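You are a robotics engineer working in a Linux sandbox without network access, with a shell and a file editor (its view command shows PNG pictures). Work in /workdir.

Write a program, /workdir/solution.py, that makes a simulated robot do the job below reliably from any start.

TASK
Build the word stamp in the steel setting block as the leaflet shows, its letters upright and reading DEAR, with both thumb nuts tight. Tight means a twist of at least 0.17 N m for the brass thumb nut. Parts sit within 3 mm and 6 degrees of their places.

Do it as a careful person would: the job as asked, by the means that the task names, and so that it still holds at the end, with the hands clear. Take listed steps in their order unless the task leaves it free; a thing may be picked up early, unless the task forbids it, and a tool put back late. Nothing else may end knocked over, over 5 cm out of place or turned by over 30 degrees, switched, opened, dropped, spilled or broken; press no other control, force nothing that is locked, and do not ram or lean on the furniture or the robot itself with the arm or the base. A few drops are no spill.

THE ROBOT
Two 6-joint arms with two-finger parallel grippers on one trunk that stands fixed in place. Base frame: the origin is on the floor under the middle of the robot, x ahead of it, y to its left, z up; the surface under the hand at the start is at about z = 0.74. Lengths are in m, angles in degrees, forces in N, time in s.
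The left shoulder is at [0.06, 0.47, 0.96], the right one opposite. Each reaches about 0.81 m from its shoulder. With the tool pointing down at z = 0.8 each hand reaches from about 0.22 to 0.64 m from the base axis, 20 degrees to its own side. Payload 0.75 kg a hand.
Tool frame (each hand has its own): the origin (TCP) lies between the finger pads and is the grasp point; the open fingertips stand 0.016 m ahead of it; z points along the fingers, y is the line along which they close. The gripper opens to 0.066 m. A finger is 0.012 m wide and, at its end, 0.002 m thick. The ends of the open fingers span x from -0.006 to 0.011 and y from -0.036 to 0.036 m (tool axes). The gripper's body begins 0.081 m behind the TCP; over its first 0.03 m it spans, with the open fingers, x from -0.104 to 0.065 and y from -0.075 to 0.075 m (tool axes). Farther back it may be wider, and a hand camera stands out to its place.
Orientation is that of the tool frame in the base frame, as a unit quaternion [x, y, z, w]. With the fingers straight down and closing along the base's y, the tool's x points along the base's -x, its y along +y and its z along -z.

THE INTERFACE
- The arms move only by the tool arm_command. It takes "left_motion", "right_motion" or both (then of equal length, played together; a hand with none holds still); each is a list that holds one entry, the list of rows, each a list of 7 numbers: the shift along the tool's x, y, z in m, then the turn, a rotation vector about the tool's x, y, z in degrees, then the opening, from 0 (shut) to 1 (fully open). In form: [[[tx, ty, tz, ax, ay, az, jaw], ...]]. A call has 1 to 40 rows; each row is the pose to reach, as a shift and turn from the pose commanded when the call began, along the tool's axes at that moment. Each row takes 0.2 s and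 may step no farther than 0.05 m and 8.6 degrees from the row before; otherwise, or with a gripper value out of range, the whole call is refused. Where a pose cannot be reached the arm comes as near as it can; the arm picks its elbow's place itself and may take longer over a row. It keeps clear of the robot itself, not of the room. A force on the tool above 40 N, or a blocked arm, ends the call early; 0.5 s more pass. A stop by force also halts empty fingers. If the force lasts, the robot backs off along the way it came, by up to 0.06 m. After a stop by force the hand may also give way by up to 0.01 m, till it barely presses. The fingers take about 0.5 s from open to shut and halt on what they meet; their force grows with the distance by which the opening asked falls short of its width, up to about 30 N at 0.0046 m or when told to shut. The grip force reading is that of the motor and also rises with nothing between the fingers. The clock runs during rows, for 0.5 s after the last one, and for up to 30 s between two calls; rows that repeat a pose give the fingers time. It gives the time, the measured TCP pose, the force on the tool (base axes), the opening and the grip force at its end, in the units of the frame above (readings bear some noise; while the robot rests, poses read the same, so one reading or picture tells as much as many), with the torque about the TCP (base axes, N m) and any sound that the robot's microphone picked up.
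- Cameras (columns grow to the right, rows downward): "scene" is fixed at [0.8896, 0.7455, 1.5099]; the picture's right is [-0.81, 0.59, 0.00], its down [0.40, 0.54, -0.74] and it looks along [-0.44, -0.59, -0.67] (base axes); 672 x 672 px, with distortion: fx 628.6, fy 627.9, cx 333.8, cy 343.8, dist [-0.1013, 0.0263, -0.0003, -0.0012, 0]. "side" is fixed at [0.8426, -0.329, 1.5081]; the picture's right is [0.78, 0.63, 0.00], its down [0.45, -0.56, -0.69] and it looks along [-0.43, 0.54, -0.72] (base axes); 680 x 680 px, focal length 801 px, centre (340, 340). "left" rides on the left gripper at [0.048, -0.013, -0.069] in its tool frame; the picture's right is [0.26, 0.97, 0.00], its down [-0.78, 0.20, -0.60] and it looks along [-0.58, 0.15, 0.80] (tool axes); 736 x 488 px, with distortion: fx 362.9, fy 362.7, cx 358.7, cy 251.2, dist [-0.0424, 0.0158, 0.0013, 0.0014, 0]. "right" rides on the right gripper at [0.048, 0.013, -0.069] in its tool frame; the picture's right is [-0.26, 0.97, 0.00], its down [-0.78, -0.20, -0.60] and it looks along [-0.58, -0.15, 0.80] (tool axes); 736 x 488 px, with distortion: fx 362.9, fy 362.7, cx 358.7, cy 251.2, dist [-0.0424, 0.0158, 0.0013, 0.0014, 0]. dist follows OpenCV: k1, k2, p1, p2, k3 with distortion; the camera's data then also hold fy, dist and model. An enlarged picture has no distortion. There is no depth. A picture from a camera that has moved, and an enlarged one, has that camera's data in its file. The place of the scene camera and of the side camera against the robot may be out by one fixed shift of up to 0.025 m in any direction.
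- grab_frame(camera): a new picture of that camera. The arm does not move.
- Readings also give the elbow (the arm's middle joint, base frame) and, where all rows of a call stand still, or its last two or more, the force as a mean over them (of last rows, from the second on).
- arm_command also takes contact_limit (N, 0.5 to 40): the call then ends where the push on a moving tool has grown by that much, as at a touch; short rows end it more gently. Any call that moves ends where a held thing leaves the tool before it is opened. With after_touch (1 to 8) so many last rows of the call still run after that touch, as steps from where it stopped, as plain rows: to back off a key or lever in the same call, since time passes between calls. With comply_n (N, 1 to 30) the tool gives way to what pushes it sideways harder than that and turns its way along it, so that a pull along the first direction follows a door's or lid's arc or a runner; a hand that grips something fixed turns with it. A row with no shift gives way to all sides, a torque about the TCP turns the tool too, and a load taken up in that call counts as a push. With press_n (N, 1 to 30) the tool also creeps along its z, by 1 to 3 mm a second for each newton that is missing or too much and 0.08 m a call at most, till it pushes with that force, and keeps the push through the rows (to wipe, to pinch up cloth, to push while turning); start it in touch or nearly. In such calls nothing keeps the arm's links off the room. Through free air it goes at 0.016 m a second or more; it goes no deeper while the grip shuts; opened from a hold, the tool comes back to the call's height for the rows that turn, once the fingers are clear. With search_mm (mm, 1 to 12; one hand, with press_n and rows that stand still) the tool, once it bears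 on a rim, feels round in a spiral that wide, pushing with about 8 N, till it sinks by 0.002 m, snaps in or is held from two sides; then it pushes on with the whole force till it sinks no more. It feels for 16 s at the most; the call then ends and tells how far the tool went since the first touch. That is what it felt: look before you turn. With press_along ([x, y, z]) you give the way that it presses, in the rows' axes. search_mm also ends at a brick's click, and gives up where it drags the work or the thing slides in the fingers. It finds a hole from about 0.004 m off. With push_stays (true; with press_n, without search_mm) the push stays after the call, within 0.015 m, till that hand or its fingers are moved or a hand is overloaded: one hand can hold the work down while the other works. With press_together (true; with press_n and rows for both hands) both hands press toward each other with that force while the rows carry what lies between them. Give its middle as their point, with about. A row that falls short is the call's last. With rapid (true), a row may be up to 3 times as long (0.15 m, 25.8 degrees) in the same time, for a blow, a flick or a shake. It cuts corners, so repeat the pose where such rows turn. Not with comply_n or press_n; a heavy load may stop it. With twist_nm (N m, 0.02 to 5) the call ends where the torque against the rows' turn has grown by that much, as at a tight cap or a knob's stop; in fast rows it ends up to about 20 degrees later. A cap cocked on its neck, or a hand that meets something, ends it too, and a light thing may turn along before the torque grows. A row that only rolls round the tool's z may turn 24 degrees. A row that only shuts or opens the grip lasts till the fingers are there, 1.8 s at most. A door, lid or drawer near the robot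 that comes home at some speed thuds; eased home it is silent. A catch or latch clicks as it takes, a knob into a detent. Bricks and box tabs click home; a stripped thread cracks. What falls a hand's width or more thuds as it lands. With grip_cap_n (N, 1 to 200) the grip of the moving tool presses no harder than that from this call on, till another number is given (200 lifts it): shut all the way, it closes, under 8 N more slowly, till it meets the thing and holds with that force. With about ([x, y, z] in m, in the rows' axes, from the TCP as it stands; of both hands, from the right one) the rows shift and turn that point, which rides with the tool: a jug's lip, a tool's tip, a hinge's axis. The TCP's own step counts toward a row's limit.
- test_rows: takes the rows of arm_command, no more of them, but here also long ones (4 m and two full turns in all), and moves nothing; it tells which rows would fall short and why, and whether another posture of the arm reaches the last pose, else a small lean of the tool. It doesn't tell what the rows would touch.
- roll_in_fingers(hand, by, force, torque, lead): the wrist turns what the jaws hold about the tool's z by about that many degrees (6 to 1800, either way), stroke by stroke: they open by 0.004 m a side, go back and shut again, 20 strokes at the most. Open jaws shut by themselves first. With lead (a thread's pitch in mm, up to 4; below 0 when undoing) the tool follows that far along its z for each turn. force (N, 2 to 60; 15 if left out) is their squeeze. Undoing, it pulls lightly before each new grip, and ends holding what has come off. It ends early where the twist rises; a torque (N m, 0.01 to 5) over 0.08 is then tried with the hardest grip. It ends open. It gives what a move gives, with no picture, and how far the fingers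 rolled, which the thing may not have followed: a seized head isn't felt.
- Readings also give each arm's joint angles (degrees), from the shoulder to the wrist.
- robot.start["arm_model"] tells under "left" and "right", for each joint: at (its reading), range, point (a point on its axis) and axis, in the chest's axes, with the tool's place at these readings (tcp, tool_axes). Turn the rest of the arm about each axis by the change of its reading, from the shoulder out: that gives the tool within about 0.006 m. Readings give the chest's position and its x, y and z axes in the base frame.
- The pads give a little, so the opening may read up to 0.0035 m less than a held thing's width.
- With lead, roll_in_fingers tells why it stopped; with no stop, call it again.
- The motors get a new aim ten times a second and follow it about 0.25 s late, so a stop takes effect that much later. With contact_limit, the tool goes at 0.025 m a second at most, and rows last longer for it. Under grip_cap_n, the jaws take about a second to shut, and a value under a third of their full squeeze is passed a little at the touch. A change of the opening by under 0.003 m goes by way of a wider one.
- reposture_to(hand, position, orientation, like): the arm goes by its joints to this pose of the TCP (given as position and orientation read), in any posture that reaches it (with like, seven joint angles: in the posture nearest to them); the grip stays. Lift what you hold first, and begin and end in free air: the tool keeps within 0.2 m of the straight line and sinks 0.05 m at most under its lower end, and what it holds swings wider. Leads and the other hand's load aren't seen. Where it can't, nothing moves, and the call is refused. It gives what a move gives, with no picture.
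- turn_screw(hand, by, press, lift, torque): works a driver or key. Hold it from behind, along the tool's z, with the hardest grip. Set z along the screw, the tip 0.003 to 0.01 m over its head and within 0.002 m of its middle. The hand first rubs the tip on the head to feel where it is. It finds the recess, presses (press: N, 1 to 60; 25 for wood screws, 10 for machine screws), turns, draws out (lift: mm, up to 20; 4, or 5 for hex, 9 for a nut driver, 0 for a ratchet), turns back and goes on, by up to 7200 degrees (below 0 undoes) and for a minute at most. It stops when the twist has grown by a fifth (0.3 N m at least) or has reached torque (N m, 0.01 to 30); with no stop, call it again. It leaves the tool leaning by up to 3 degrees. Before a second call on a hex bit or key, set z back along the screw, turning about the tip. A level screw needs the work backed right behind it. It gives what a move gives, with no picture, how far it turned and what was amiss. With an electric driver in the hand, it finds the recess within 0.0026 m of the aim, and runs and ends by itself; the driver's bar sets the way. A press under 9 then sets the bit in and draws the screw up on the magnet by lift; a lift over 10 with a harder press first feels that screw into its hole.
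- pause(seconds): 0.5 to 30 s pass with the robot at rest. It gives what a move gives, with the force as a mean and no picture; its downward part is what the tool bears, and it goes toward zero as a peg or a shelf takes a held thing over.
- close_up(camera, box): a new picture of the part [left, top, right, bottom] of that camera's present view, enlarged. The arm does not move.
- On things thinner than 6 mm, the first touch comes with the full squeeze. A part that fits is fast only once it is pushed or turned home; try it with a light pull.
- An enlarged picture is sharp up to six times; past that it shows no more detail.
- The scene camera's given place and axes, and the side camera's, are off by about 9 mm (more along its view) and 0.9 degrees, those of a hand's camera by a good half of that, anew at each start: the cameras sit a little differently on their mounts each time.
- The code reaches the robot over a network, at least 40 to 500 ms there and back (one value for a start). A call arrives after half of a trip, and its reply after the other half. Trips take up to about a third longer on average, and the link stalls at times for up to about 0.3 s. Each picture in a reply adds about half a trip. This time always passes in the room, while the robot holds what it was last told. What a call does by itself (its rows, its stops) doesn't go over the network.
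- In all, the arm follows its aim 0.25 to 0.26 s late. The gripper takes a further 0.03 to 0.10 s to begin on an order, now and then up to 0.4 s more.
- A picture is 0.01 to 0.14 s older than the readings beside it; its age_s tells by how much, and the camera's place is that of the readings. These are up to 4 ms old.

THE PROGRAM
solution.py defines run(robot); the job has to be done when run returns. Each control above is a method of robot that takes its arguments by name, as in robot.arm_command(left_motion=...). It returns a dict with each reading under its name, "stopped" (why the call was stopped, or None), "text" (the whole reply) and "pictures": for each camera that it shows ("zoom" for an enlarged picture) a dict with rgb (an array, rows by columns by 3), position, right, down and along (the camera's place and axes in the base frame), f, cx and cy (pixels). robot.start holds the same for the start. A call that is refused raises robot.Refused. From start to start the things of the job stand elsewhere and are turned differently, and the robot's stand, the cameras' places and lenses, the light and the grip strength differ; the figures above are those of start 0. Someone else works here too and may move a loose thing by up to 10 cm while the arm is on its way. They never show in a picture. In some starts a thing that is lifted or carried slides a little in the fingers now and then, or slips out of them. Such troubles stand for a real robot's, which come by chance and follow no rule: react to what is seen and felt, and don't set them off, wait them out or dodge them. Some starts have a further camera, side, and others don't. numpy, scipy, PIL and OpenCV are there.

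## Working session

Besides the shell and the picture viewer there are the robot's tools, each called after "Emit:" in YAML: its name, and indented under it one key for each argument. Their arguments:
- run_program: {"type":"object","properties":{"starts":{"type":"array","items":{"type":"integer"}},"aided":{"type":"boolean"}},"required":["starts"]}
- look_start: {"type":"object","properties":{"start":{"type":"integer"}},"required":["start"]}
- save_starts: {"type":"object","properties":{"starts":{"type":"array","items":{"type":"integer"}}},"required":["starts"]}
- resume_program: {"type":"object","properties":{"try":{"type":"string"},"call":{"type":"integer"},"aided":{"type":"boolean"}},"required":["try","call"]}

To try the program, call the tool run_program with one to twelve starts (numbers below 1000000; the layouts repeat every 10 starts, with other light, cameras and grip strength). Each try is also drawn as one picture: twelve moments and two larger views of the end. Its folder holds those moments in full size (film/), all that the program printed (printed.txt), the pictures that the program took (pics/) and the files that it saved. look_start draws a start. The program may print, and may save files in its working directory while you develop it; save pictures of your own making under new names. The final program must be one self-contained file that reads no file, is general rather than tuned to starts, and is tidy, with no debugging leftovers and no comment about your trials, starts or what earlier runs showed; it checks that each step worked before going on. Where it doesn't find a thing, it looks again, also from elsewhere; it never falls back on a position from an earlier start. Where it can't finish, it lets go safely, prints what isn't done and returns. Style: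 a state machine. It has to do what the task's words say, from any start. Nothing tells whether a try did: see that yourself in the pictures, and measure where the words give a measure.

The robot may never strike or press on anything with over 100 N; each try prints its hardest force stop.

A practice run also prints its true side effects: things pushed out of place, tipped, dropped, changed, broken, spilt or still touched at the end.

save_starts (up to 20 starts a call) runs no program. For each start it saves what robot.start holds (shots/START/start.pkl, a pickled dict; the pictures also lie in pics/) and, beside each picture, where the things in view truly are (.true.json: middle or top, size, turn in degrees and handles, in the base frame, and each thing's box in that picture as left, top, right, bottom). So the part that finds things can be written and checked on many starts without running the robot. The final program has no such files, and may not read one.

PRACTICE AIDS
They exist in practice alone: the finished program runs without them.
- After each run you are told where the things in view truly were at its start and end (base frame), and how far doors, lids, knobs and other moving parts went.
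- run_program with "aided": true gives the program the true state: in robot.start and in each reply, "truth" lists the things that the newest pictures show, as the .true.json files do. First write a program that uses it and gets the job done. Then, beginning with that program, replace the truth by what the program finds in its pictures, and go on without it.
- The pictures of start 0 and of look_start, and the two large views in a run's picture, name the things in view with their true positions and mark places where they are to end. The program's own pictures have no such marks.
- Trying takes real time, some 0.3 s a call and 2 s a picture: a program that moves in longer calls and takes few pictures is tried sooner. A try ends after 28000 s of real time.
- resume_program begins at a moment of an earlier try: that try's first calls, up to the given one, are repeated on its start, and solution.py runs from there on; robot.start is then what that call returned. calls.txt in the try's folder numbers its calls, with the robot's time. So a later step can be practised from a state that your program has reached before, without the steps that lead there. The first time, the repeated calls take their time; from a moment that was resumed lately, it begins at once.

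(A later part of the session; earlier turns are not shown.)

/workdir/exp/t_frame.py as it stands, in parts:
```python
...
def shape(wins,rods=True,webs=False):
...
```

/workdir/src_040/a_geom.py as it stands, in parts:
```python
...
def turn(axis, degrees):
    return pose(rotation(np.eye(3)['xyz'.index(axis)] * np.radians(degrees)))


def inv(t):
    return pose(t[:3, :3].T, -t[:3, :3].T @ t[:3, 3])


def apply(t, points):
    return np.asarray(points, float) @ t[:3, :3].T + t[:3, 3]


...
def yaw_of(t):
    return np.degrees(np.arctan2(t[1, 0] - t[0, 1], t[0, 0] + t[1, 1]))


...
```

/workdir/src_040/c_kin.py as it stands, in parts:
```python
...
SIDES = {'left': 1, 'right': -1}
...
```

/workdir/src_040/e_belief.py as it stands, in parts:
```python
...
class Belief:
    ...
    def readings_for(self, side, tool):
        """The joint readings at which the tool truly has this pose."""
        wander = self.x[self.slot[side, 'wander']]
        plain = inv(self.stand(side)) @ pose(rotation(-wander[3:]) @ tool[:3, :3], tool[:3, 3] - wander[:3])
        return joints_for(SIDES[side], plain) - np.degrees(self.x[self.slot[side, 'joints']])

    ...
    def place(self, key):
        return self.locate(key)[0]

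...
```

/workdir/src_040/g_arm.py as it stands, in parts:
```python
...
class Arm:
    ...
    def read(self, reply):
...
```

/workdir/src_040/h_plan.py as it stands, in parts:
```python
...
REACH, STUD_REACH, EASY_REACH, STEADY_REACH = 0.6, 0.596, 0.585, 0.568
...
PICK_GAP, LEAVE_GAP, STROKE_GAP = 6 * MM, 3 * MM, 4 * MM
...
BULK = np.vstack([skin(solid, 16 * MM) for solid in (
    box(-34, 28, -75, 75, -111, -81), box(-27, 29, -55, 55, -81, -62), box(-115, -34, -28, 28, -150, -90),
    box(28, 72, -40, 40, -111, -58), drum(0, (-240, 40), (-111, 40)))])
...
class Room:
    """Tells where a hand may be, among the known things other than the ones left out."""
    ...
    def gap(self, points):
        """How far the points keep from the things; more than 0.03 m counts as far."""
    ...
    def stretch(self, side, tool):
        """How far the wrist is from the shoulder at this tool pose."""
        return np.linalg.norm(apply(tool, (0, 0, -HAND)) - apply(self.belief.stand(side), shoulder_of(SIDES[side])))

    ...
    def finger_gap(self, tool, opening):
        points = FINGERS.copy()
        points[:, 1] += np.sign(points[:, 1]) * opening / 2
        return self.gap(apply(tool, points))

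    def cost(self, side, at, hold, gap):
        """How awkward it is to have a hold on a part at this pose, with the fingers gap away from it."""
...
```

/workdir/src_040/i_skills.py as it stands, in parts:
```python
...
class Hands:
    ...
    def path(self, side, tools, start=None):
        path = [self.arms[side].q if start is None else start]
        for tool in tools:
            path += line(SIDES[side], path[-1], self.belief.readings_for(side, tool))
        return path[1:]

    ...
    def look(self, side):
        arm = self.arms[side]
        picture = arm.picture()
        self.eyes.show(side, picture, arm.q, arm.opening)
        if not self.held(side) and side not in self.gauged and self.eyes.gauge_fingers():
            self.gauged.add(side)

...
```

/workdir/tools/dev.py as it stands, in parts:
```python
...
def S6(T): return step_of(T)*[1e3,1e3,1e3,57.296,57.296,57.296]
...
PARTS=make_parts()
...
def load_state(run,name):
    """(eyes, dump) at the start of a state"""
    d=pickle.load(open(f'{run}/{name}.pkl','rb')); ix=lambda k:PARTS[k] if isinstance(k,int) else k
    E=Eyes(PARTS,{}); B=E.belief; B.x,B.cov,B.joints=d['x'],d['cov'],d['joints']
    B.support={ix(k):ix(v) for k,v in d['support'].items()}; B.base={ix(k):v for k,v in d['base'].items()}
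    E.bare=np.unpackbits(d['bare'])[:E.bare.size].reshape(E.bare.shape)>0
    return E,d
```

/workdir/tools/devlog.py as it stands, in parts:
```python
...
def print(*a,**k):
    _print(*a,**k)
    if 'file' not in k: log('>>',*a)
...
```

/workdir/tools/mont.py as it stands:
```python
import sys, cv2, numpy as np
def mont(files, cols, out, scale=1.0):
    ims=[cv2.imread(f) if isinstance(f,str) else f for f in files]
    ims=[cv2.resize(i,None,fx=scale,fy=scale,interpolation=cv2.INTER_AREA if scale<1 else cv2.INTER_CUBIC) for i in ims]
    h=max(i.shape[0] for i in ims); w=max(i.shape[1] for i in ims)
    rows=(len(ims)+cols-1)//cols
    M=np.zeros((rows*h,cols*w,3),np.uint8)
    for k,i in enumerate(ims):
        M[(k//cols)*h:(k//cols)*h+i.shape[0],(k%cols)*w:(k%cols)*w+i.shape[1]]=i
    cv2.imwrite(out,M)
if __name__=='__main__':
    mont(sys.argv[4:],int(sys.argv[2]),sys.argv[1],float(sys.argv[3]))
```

```bash
cd /workdir && ls runs/040_start111/s*.pkl | tail -5; cat > exp/t_r.py <<'E'
exec(open('/workdir/tools/dev.py').read())
for run in ('runs/040_start111','runs/040_start121'):
    name=os.path.basename(sorted(glob.glob(run+'/s*CHOOSE.pkl'))[-1])[:-4]
    E,d=load_state(run,name); B=E.belief; R=PARTS[6]
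    print(run,name,S6(B.place(R)),S6(B.place(PARTS[9])))
    room=Room(B,PARTS,[R]); true=Room(B,PARTS[:9],[R]); L=PARTS[9]
    true.bodies+=[(s,inv(B.place(L)),0) for s in L.look.shape.solids]
    for side in SIDES:
      for h in R.holds:
        tool=B.place(R)@h.tool; bulk=apply(tool,BULK); q=B.readings_for(side,tool)
        if room.stretch(side,tool)>REACH: continue
        g=[true.gap(bulk+(0,0,z)) for z in(0,.03,.06,.1,.2,.3)]
        if g[0]<0: continue
        print(side,'final' if h.final else '     ','yaw %.0f'%yaw_of(tool@turn('y',180)),'z',tool[:3,2].round(2),'low %.0f'%((bulk[:,2].min()-.74)*1e3),'wedge %.0f'%(room.gap(bulk)*1e3),'true',np.round(np.minimum(g,.1)*1000),'q',q.round(0),'fing %.1f'%(room.finger_gap(tool,h.width+.012)*1e3),'cost',round(room.cost(side,B.place(R),h,PICK_GAP),1))
E
python exp/t_r.py
```

```text
runs/040_start111/s178_RECOVER.pkl
runs/040_start111/s178_SURVEY.pkl
runs/040_start111/s181_CHOOSE.pkl
runs/040_start111/s181_RETREAT.pkl
runs/040_start111/s181_SURVEY.pkl
runs/040_start111 s181_CHOOSE [448.19 295.93 739.53  -0.     0.02 -19.15] [384.32 533.84 739.45  -0.1   -0.05 -87.93]
left final yaw -19 z [-0. -0. -1.] low 93 wedge -29 true [  4.   0.  -1.  -0.  29. 100.] q [ 24.  32. 101.   4.  48.   2.] fing -15.4 cost inf
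left final yaw -19 z [ 0.16 -0.06 -0.98] low 80 wedge -39 true [  1.   0.  -0.   0.  29. 100.] q [ 24.  28. 111.   2.  33.   3.] fing -19.9 cost inf
left final yaw -19 z [-0.16  0.06 -0.98] low 91 wedge -21 true [ 25.  11.   0.   1.  47. 100.] q [23. 38. 91.  5. 62.  1.] fing -11.6 cost inf
left final yaw -19 z [-0.32  0.11 -0.94] low 78 wedge -16 true [ 40.  26.  12.   1.  46. 100.] q [23. 45. 80.  5. 77.  0.] fing -7.6 cost inf
left final yaw -19 z [-0.47  0.16 -0.87] low 52 wedge -10 true [ 47.  41.  28.  10. 100. 100.] q [23. 52. 68.  6. 91.  0.] fing -3.6 cost inf
left final yaw -19 z [-0.61  0.21 -0.77] low 25 wedge -4 true [100.  54.  42.  24. 100. 100.] q [ 23.  61.  54.   6. 106.   0.] fing 0.4 cost inf
left       yaw 71 z [-0. -0. -1.] low 93 wedge -26 true [  3.  -0.  -0.  -1. 100. 100.] q [ 23.  32. 102.   4.  47.  91.] fing -7.6 cost inf
left       yaw 71 z [ 0.06  0.16 -0.98] low 80 wedge -27 true [  0.   1.  -0.   0. 100. 100.] q [ 28.  33. 101.  -9.  50. 105.] fing 2.3 cost inf
left       yaw 71 z [-0.06 -0.16 -0.98] low 91 wedge -39 true [  1.   0.  -1.   1.  27. 100.] q [ 19.  32. 103.  18.  47.  76.] fing -19.1 cost inf
left       yaw 71 z [ 0.11  0.32 -0.94] low 65 wedge -23 true [ 10.   0.   1.  -0. 100. 100.] q [ 33.  35.  99. -21.  55. 117.] fing 12.7 cost inf
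left       yaw 71 z [ 0.16  0.47 -0.87] low 49 wedge -22 true [ 10.   7.  -0.   3. 100. 100.] q [ 37.  38.  96. -30.  61. 125.] fing 23.4 cost inf
left       yaw 71 z [ 0.21  0.61 -0.77] low 33 wedge 3 true [ 12.  13.   7.  22. 100. 100.] q [ 41.  42.  93. -36.  69. 132.] fing 24.0 cost inf
left final yaw 161 z [-0. -0. -1.] low 93 wedge -35 true [  0.   3.  -0.  -0. 100. 100.] q [  24.   31.  103.    4.   47. -178.] fing -17.0 cost inf
left final yaw 161 z [-0.47  0.16 -0.87] low 49 wedge -8 true [ 11.   0.   5.   8. 100. 100.] q [  23.   51.   70.    6.   90. -180.] fing -4.9 cost inf
left final yaw 161 z [-0.61  0.21 -0.77] low 33 wedge 1 true [ 31.  16.   5.  16. 100. 100.] q [  23.   60.   56.    6.  105. -180.] fing -0.8 cost inf
left       yaw -109 z [-0. -0. -1.] low 93 wedge -42 true [  6.  -0.   0.  -1.  28. 100.] q [ 24.  32. 102.   4.  47. -88.] fing -3.5 cost inf
left       yaw -109 z [-0.06 -0.16 -0.98] low 80 wedge -41 true [  0.  -0.  -0.  -0.  17. 100.] q [  19.   32.  103.   18.   47. -103.] fing -15.0 cost inf
left       yaw -109 z [ 0.06  0.16 -0.98] low 91 wedge -30 true [  8.   5.   5.  -1. 100. 100.] q [ 29.  33. 101.  -9.  50. -74.] fing 6.3 cost inf
left       yaw -109 z [ 0.11  0.32 -0.94] low 78 wedge -16 true [ 21.  10.   5.   6. 100. 100.] q [ 34.  35.  99. -21.  55. -63.] fing 16.6 cost inf
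left       yaw -109 z [ 0.16  0.47 -0.87] low 52 wedge -1 true [ 27.  23.  18.   3. 100. 100.] q [ 38.  39.  96. -29.  61. -54.] fing 22.8 cost inf
left       yaw -109 z [ 0.21  0.61 -0.77] low 25 wedge 14 true [ 16.  26.  18.  18. 100. 100.] q [ 41.  43.  93. -36.  69. -48.] fing 22.7 cost inf
runs/040_start121 s185_CHOOSE [449.03 291.85 739.67  -0.     0.01 -19.36] [387.36 530.2  739.66  -0.    -0.06 -88.59]
left final yaw -19 z [-0.  0. -1.] low 93 wedge -29 true [  4.   1.  -1.  -1.  29. 100.] q [ 24.  32. 101.   4.  48.   2.] fing -15.7 cost inf
left final yaw -19 z [ 0.16 -0.06 -0.98] low 80 wedge -39 true [  1.   0.  -1.   0.  29. 100.] q [ 25.  28. 111.   2.  33.   4.] fing -20.1 cost inf
left final yaw -19 z [-0.16  0.06 -0.98] low 91 wedge -21 true [ 26.  12.  -0.   1.  47. 100.] q [24. 38. 91.  5. 62.  1.] fing -12.0 cost inf
left final yaw -19 z [-0.32  0.11 -0.94] low 79 wedge -16 true [ 40.  26.  12.   1.  46. 100.] q [23. 45. 80.  5. 77.  1.] fing -8.0 cost inf
left final yaw -19 z [-0.47  0.17 -0.87] low 52 wedge -10 true [ 48.  41.  28.  11. 100. 100.] q [23. 52. 68.  6. 91.  1.] fing -4.1 cost inf
left final yaw -19 z [-0.61  0.21 -0.77] low 25 wedge -4 true [100.  54.  42.  24. 100. 100.] q [ 23.  61.  54.   6. 106.   1.] fing 0.6 cost inf
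left       yaw 71 z [-0.  0. -1.] low 93 wedge -26 true [  3.  -0.  -0.  -0. 100. 100.] q [ 24.  32. 102.   4.  47.  92.] fing -7.8 cost inf
left       yaw 71 z [ 0.06  0.16 -0.98] low 80 wedge -27 true [  1.   1.  -0.   0. 100. 100.] q [ 29.  33. 101. -10.  50. 105.] fing 2.2 cost inf
left       yaw 71 z [-0.06 -0.16 -0.98] low 91 wedge -39 true [  1.   0.  -1.   1.  27. 100.] q [ 19.  32. 103.  18.  47.  77.] fing -19.3 cost inf
left       yaw 71 z [ 0.11  0.32 -0.94] low 65 wedge -23 true [ 11.   1.   0.  -1. 100. 100.] q [ 33.  35.  99. -21.  55. 117.] fing 12.7 cost inf
left       yaw 71 z [ 0.17  0.47 -0.87] low 49 wedge -22 true [ 10.   7.  -0.   2. 100. 100.] q [ 37.  38.  96. -29.  61. 126.] fing 23.4 cost inf
left       yaw 71 z [ 0.21  0.61 -0.77] low 33 wedge 2 true [ 13.  13.   6.  21. 100. 100.] q [ 41.  42.  93. -36.  69. 132.] fing 23.8 cost inf
left final yaw 161 z [-0.  0. -1.] low 93 wedge -35 true [  1.   2.  -1.  -0. 100. 100.] q [  24.   31.  103.    4.   47. -178.] fing -17.3 cost inf
left final yaw 161 z [-0.16  0.06 -0.98] low 80 wedge -22 true [  0.   1.   4.   4. 100. 100.] q [  24.   37.   93.    5.   61. -179.] fing -13.5 cost inf
left final yaw 161 z [-0.47  0.17 -0.87] low 49 wedge -9 true [ 12.  -0.   5.   8. 100. 100.] q [  23.   51.   70.    6.   90. -179.] fing -5.4 cost inf
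left final yaw 161 z [-0.61  0.21 -0.77] low 33 wedge 1 true [ 31.  16.   5.  15. 100. 100.] q [  23.   60.   56.    6.  105. -179.] fing -1.4 cost inf
left       yaw -109 z [-0.  0. -1.] low 93 wedge -43 true [  6.  -0.  -0.  -1.  28. 100.] q [ 25.  32. 102.   4.  47. -87.] fing -3.6 cost inf
left       yaw -109 z [ 0.06  0.16 -0.98] low 91 wedge -30 true [  8.   5.   6.  -1. 100. 100.] q [ 29.  33. 101.  -9.  50. -74.] fing 6.2 cost inf
left       yaw -109 z [ 0.11  0.32 -0.94] low 79 wedge -17 true [ 21.  10.   4.   6. 100. 100.] q [ 34.  35.  99. -21.  55. -62.] fing 16.5 cost inf
left       yaw -109 z [ 0.17  0.47 -0.87] low 52 wedge -2 true [ 27.  23.  18.   3. 100. 100.] q [ 38.  39.  96. -29.  62. -54.] fing 22.6 cost inf
left       yaw -109 z [ 0.21  0.61 -0.77] low 25 wedge 14 true [ 16.  27.  18.  18. 100. 100.] q [ 42.  43.  92. -36.  69. -47.] fing 22.6 cost inf
```

```bash
cd /workdir && grep -l "torque grew" runs/*/log.txt | head -20; for f in $(grep -l "torque grew" runs/*/log.txt); do echo == $f; grep -E "^   #" $f | grep -B1 -A3 "torque grew" | cut -c1-110 | head -18; done | head -120
```

```text
runs/028_start30/log.txt
runs/040_start115/log.txt
runs/040_start116/log.txt
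runs/040_start117/log.txt
runs/040_start119/log.txt
== runs/028_start30/log.txt
   #328 t625 l arm_ xyz [488.1 160.1 806.3] F [-0.53  0.88  0.95] w 22.9 g 33 
   #329 t627 l arm_ xyz [489.6 160.9 805.8] F [ 2.9 -1.5  2.2] w 21.9 g 33 stopped in row 3 (left hand): the t
   #331 t629 l arm_ xyz [489.6 160.9 805.8] F [ 1.37 -1.5   0.52] w 21.9 g 33 
   #332 t630 l arm_ xyz [489.7 160.9 805.8] F [ 1.59 -0.73  0.17] w 21.9 g 34 
   #333 t631 l arm_ xyz [489.8 161.  805.8] F [ 0.75 -1.07  0.37] w 21.9 g 33 
== runs/040_start115/log.txt
   #385 t897 l arm_ xyz [454.6  96.2 817.8] F [-1.84  1.81  0.17] w 23.6 g 33 
   #386 t899 l arm_ xyz [457.7  96.1 817. ] F [-0.8  0.1  3.2] w 23.6 g 33 stopped in row 4 (left hand): the t
   #387 t900 l arm_ xyz [457.8  96.  817. ] F [ 0.69 -0.99  0.76] w 30.5 g 0 
   #388 t903 l arm_ xyz [458.4  95.  870.2] F [ 0.1  -0.44 -3.14] w 30.5 g 0 
   #389 t905 l arm_ xyz [458.6  94.7 871.9] F [ 2.15 -1.93 -2.5 ] w 65.7 g 0 
== runs/040_start116/log.txt
   #722 t1500 l arm_ xyz [430.3 150.6 813.8] F [ 0.82 -0.56  3.82] w 23.6 g 33 
   #723 t1505 l arm_ xyz [431.4 147.8 812.4] F [-2.7  1.4 -0.6] w 23.6 g 34 stopped in row 14 (left hand): the
   #724 t1507 l arm_ xyz [431.7 147.1 812.4] F [ 0.68 -0.5   0.2 ] w 31.2 g 0 
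   #725 t1509 l arm_ xyz [432.7 146.3 866. ] F [ 0.54 -0.43 -2.49] w 31.2 g 0 
   #726 t1511 l arm_ xyz [433.3 146.3 866.5] F [ 0.34 -0.42 -2.88] w 66.1 g 0 
--
   #750 t1556 l arm_ xyz [474.1  43.  816.1] F [-2.3  1.9  2.6] w 23.3 g 33 
   #751 t1558 l arm_ xyz [473.6  41.9 816.2] F [-0.6  2.5 -0.2] w 23.3 g 33 stopped in row 6 (left hand): the 
   #752 t1560 l arm_ xyz [473.6  41.9 816.3] F [-1.96  1.94 -0.33] w 31.4 g 0 
   #753 t1562 l arm_ xyz [475.1  41.5 872.7] F [-4.65  4.28 -0.88] w 31.4 g 0 
   #754 t1563 l arm_ xyz [474.6  41.9 866.7] F [ 1.12 -1.48 -0.36] w 65.9 g 0 
== runs/040_start117/log.txt
   #351 t664 l arm_ xyz [456.2  87.8 816.1] F [ 2.05 -2.08 -0.11] w 23.6 g 33 
   #352 t667 l arm_ xyz [459.4  87.1 815.4] F [-0.8 -0.5  1. ] w 23.6 g 33 stopped in row 7 (left hand): the t
   #353 t668 l arm_ xyz [459.3  87.1 815.4] F [ 0.58 -0.5   0.26] w 30.3 g 0 
   #354 t670 l arm_ xyz [459.7  86.4 868.4] F [ 0.78 -0.67 -2.39] w 30.3 g 0 
   #355 t671 l arm_ xyz [460.5  86.6 869.4] F [ 1.55 -1.26 -2.53] w 65.7 g 0 
== runs/040_start119/log.txt
   #411 t783 l arm_ xyz [453.  110.3 819. ] F [ 0.12 -0.29  0.36] w 23.2 g 33 
   #412 t788 l arm_ xyz [453.5 104.2 818.2] F [-0.9  1.3  2.1] w 23.2 g 33 stopped in row 14 (left hand): the 
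   #413 t789 l arm_ xyz [453.5 104.2 818.2] F [ 0.89 -0.65  0.47] w 31.5 g 0 
   #414 t791 l arm_ xyz [454.9 104.  872.1] F [ 0.22  0.04 -2.5 ] w 31.5 g 0 
   #415 t793 l arm_ xyz [454.1 102.8 872.7] F [ 0.19 -0.21 -2.34] w 66.1 g 0 
```

```bash
cd /workdir && awk '/#34[0-9] /{f=1} /#40[0-9] /{f=0} f' runs/040_start117/log.txt | cut -c1-150 | grep -v "sight\|-> " | head -90
```

```text
   #341 t649 l arm_ xyz [458.2  89.5 835.6] F [ 0.6  -0.54  1.49] w 37.2 g 0 
  look v342 left
   #343 t652 l arm_ xyz [458.2  89.4 820.6] F [ 0.77 -0.51  1.94] w 37.2 g 0 
      off left [-1.01 -0.98 -5.57] [ 0.1   0.1  -0.18]
      trim [ 0.42 -0.39 -0.3 ]
   #344 t653 l arm_ xyz [458.4  87.9 816. ] F [ 1.7 -1.5  1.4] w 37.2 g 0 
      off left [-1.18  0.56 -0.95] [0.35 0.04 0.49]
      off left [-1.18  0.56 -0.95] [0.35 0.04 0.49]
      sector [ 161.56 -158.44]
   #345 t655 l arm_ xyz [456.3  87.9 815.5] F [-0.04  0.27  0.71] w 32.9 g 0 
   #346 t656 l arm_ xyz [457.6  87.5 815. ] F [ 3.1 -3.7 -0.9] w 32.9 g 0 
      roll q5 161 twist -0.043 T -0.039 Fz -1 h 6.3 lvl 6.3 astray [-1.4  0.4 -0. ] lag [-1.79 -0.29] 
  look v347 left
   #348 t659 l arm_ xyz [460.4  88.1 815.6] F [ 2.2 -2.2 -0.7] w 32.9 g 0 
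      roll q5 112 twist 0.028 T 0.028 Fz -1 h 6.5 lvl 6.5 astray [-0.2  1.1  0.5] lag [-1.84 -0.11] 
   #349 t661 l arm_ xyz [456.7  88.3 815.1] F [ 0.4 -1.8 -0.9] w 32.9 g 0 
      roll q5 161 twist -0.011 T -0.041 Fz -1 h 6.5 lvl 6.5 astray [-0.6 -0.3 -0.1] lag [-1.79 -0.32] 
  look v350 left
      wound h 6.50 gap 5.34 handle frame [  -0.18    0.05   28.98    0.11    0.29 -179.74] block [446.73  32.09  75.85]
   #351 t664 l arm_ xyz [456.2  87.8 816.1] F [ 2.05 -2.08 -0.11] w 23.6 g 33 
   #352 t667 l arm_ xyz [459.4  87.1 815.4] F [-0.8 -0.5  1. ] w 23.6 g 33 stopped in row 7 (left hand): the torque grew by the amount asked; the comm
      roll* q5 88 twist 0.000 T -0.019 Fz 1 h 6.5 lvl 4.4 astray [-1.7  0.1  0.3] lag [-0.28 -0.12] stopped in row 7 (left hand): the torque grew by t
   #353 t668 l arm_ xyz [459.3  87.1 815.4] F [ 0.58 -0.5   0.26] w 30.3 g 0 
   #354 t670 l arm_ xyz [459.7  86.4 868.4] F [ 0.78 -0.67 -2.39] w 30.3 g 0 
   #355 t671 l arm_ xyz [460.5  86.6 869.4] F [ 1.55 -1.26 -2.53] w 65.7 g 0 
   #356 t672 l repo xyz [460.6  86.6 869.6] F [-0.2 -0.2  0. ] w 65.7 g 0 
>> The first nut is run down.
== CHOOSE first nut at 356 cpu 85
      sits frame True setting block [-0.25 -0.58  9.13  0.05  0.29 -0.04]
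      sits second nut False table [295.99 -94.2   -0.02   0.01   0.     0.06]
== PICK second nut at 356 cpu 86
   #357 t678 l arm_ xyz [ 265.7  360.4 1098.5] F [ 0.44 -0.37 -1.6 ] w 65.7 g 0 
   #358 t683 r arm_ xyz [295.  -97.7 823. ] F [-2.13 -3.71  0.85] w 65.8 g 0 
  look v359 right
   #360 t686 r arm_ xyz [ 293.8 -100.8  782.7] F [0.09 0.16 1.71] w 36.6 g 0 
  look v361 right
   #362 t688 r arm_ xyz [294.3 -99.7 769.5] F [-2.1  -3.59  1.53] w 36.6 g 0 
      off right [ 0.42 -0.36 -6.65] [ 0.14 -0.16  0.36]
      trim [-0.19 -0.8  -0.24]
   #363 t689 r arm_ xyz [297.3 -96.6 769.5] F [-1.3 -3.   0.4] w 36.6 g 0 
      off right [-2.44 -3.57 -6.68] [-0.75  0.6   0.33]
      trim [ 0.04  0.42 -0.35]
   #364 t691 r arm_ xyz [297.2 -96.2 769.3] F [-1.1 -2.4  0.1] w 36.6 g 0 
      off right [-2.32 -3.96 -6.47] [-0.8   0.5   0.08]
      trim [-0.09  0.52 -0.01]
   #365 t692 r arm_ xyz [296.6 -98.4 768.9] F [-1.8 -2.7  1.7] w 36.6 g 0 
      off right [-1.82 -1.74 -6.09] [-0.08  0.36 -0.07]
      off right [-1.82 -1.74 -6.09] [-0.08  0.36 -0.07]
   #366 t694 r arm_ xyz [296.7 -98.3 768.8] F [-0.45 -1.1   1.84] w 36.6 g 0 
      off right [-1.92 -1.84 -5.99] [-0.08  0.36 -0.07]
   #367 t695 r arm_ xyz [297.2 -97.6 768.1] F [-0.02 -0.39  1.63] w 36.6 g 0 
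      off right [-2.39 -2.55 -5.29] [-0.19  0.42  0.03]
   #368 t696 r arm_ xyz [295.5 -98.6 765.5] F [-0.94 -1.83  1.59] w 36.6 g 0 
      off right [-0.65 -1.51 -2.64] [-0.06 -0.07 -0.08]
   #369 t698 r arm_ xyz [295.5 -99.  763.7] F [-0.38 -0.52  1.08] w 36.6 g 0 
      off right [-0.66 -1.08 -0.82] [ 0.19 -0.34 -0.07]
   #370 t699 r arm_ xyz [295.5 -99.1 763.6] F [-0.93 -1.23  0.82] w 23.2 g 33 
== INSERT second nut at 370 cpu 88
   #371 t702 r arm_ xyz [314.3 -82.8 806.7] F [ 2.6  3.3 -0.2] w 0.2 g 26 stopped in row 10 (right hand): the held thing left the tool; the commanded 
!! TROUBLE the right arm was stopped: stopped in row 10 (right hand): the held thing left the tool; the commanded pose is now the measured one
>> insert: the right arm was stopped: stopped in row 10 (right hand): the held thing left the tool; the commanded pose is now the measured one
== RECOVER second nut at 371 cpu 89
   #372 t704 r arm_ xyz [313.6 -83.1 805.1] F [ 2.4   3.76 -0.61] w 12.2 g 0 
   #373 t706 r arm_ xyz [311.7 -80.3 859.7] F [ 0.38  0.45 -2.84] w 12.2 g 0 
   #374 t707 r arm_ xyz [311.4 -79.8 860.7] F [ 0.83  1.34 -2.68] w 66.1 g 0 
   #375 t708 r repo xyz [311.9 -79.2 861. ] F [1.7 3.1 0.4] w 66.1 g 0 
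== SURVEY second nut at 375 cpu 89
   #376 t711 r arm_ xyz [199.2 -80.5 928.7] F [ 1.88  5.37 -0.69] w 66.1 g 0 
  look v377 right
     find second nut False
     find second nut False
     find second nut False
     find second nut False
   #378 t718 r arm_ xyz [ 271.7 -181.7  928.9] F [ 2.83  4.25 -0.29] w 66.1 g 0 
  look v379 right
     find second nut False
     find second nut False
     find second nut False
     find second nut False
   #380 t728 r arm_ xyz [274.4  21.9 928.3] F [-3.12 -7.19 -1.53] w 66.1 g 0 
  look v381 right
     find second nut False
     find second nut False
     find second nut False
     find second nut False
   #382 t737 r arm_ xyz [ 365.1 -107.4  928.9] F [4.8 5.8 0.7] w 66.1 g 0 
   #383 t741 r arm_ xyz [ 395.2 -150.5  929.2] F [ 4.51  4.74 -0.36] w 66.1 g 0 
  look v384 right
     find second nut False
     find second nut False
```

```bash
cd /workdir && for s in 110 113 114 115 116 119; do echo == $s; grep -E "roll\*|^>>|^== (INSERT|SCREW) .*nut|inserted" runs/040_start$s/log.txt | awk '/INSERT first nut/{f=1} f' | cut -c1-128 | head -16; done
```

```text
== 110
== INSERT first nut at 327 cpu 89
      inserted True 6.8
      roll* q5 -160 twist 0.081 T 0.028 Fz -2 h 6.8 lvl 4.4 astray [ 0.5 -0.   0.1] lag [-0.84 -1.52] 
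>> The first nut is put in place.
== SCREW first nut at 351 cpu 94
>> screw: the fingers do not come to rest round the first nut
== SCREW first nut at 378 cpu 99
>> screw: the fingers do not come to rest round the first nut
== SCREW first nut at 402 cpu 103
>> screw: the fingers do not come to rest round the first nut
== SCREW first nut at 426 cpu 107
>> screw: the fingers do not come to rest round the first nut
== SCREW first nut at 452 cpu 112
>> screw: the fingers do not come to rest round the first nut
== SCREW first nut at 475 cpu 117
>> screw: the fingers do not come to rest round the first nut
== 113
== INSERT first nut at 342 cpu 96
      inserted True 6.5
      roll* q5 161 twist 0.038 T 0.025 Fz -1 h 6.5 lvl 4.8 astray [-0.3 -0.2  1.2] lag [-1.61 -0.22] 
>> The first nut is put in place.
== SCREW first nut at 366 cpu 101
>> screw: the fingers do not come to rest round the first nut
== SCREW first nut at 401 cpu 113
      roll* q5 161 twist 0.021 T 0.085 Fz -0 h 6.9 lvl 5.9 astray [-2.3 -1.   1.8] lag [-1.5  -0.29] 
      roll* q5 161 twist 0.037 T 0.001 Fz -0 h 6.0 lvl 4.9 astray [-0.6 -0.6  0.7] lag [-1.26 -0.06] 
      roll* q5 160 twist 0.069 T 0.063 Fz 0 h 5.0 lvl 5.0 astray [-1.  -0.5  2. ] lag [-1.06 -0.26] 
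      roll* q5 161 twist 0.053 T 0.055 Fz -0 h 4.2 lvl 2.1 astray [-1.9 -1.  -0. ] lag [-0.92 -0.29] 
      roll* q5 160 twist 0.065 T 0.062 Fz 1 h 3.4 lvl 1.5 astray [-2.2 -0.9  0.1] lag [-1.03  0.05] 
>> screw: the fingers do not come to rest round the first nut
== SCREW first nut at 460 cpu 131
      roll* q5 159 twist 0.008 T 0.029 Fz 0 h 3.0 lvl -2.9 astray [-1.1 -0.6 -4.2] lag [-1.06 -0.17] 
      roll* q5 136 twist -0.000 T -0.015 Fz -0 h 2.3 lvl 1.4 astray [12.9 -8.9  0.4] lag [-0.32 -0.12] stopped in row 20 (right 
== 114
== INSERT first nut at 452 cpu 99
      inserted True 7.8
      roll* q5 71 twist 0.026 T 0.024 Fz -3 h 7.8 lvl 6.8 astray [-2.1 -1.3  2.4] lag [-0.79  0.24] 
>> The first nut is put in place.
== SCREW first nut at 473 cpu 104
>> screw: the fingers do not come to rest round the first nut
== SCREW first nut at 501 cpu 107
      roll* q5 -152 twist 0.083 T 0.015 Fz -0 h 7.9 lvl 7.3 astray [0.6 0.1 2.9] lag [-0.39  0.38] 
>> screw: the fingers do not come to rest round the first nut
== SCREW first nut at 532 cpu 111
>> screw: the fingers do not come to rest round the first nut
== SCREW first nut at 557 cpu 114
>> screw: the fingers do not come to rest round the first nut
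== SCREW first nut at 582 cpu 117
>> screw: the fingers do not come to rest round the first nut
>> Not done: the first nut is not run down.
== 115
== INSERT first nut at 329 cpu 108
      inserted True 5.3
      roll* q5 -156 twist 0.039 T -0.008 Fz -0 h 5.3 lvl 3.9 astray [-3.6  0.7  1.7] lag [-1.49 -0.21] 
>> The first nut is put in place.
== SCREW first nut at 353 cpu 113
      roll* q5 -156 twist 0.042 T 0.011 Fz -2 h 5.8 lvl 4.7 astray [-2.4 -0.5  1.1] lag [-1.43 -0.42] 
      roll* q5 -156 twist 0.045 T 0.050 Fz 2 h 3.9 lvl 2.8 astray [-3.1  0.5  0.2] lag [-0.81 -0.16] 
      roll* q5 -156 twist 0.061 T 0.048 Fz 3 h 2.9 lvl 0.1 astray [-2.6 -0.1 -1.2] lag [-0.53 -0.21] 
      roll* q5 139 twist 0.000 T -0.024 Fz 3 h 1.9 lvl -1.4 astray [ 0.2  2.6 -1.3] lag [-0.25 -0.12] stopped in row 4 (left han
>> The first nut is run down.
>> insert: the setting block is not where it was
>> Not done: the frame is not put in place.
>> Not done: the second nut is not put in place.
>> Not done: the second nut is not run down.
>> Not done: the second nut is not made snug.
>> Not done: the first nut is not tightened.
== 116
== INSERT first nut at 355 cpu 81
      inserted True 9.0
      roll* q5 -160 twist 0.039 T 0.030 Fz -1 h 8.0 lvl 6.8 astray [-2.1 -0.6  0.1] lag [-0.92 -0.26] 
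>> verify: the first nut is not where it was left
== INSERT first nut at 391 cpu 93
      inserted True 3.2
      roll* q5 -154 twist 0.093 T 0.072 Fz 2 h 4.0 lvl 2.7 astray [0.2 3.2 1.5] lag [-1.32 -0.36] 
>> The first nut is put in place.
== SCREW first nut at 414 cpu 100
      roll* q5 -162 twist 0.027 T 0.026 Fz 0 h 3.9 lvl 1.7 astray [-2.7  2.6 -0.8] lag [-0.63 -0.34] 
      roll* q5 -162 twist 0.034 T 0.012 Fz 0 h 3.0 lvl 0.5 astray [-3.6  2.4 -1.8] lag [-0.62 -0.11] 
      roll* q5 -161 twist 0.065 T 0.044 Fz 0 h 2.3 lvl -0.5 astray [-3.4  1.9 -2. ] lag [-0.58 -0.28] 
      roll* q5 -56 twist 0.040 T 0.012 Fz 10 h 1.2 lvl -1.2 astray [-1.8 -3.  -1. ] lag [-0.43 -0.31] 
>> The first nut is run down.
== INSERT second nut at 479 cpu 117
      inserted True 6.9
== 119
== INSERT first nut at 266 cpu 75
      inserted True 7.2
      roll* q5 -159 twist 0.074 T 0.054 Fz -3 h 7.2 lvl 4.8 astray [-1.  -0.2  0.9] lag [-1.41 -0.09] 
>> The first nut is put in place.
== SCREW first nut at 288 cpu 80
>> screw: the fingers do not come to rest round the first nut
== SCREW first nut at 320 cpu 92
>> screw: the fingers do not come to rest round the first nut
      inserted True 1.5
>> The frame is put in place.
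== SCREW first nut at 385 cpu 109
      roll* q5 -37 twist 0.000 T 0.026 Fz 2 h 5.6 lvl 3.1 astray [-0.5  0.8 -0.2] lag [-0.22 -0.12] stopped in row 14 (left hand
>> The first nut is run down.
      inserted False 3.6
      inserted True -1.3
>> The frame is put in place.
```

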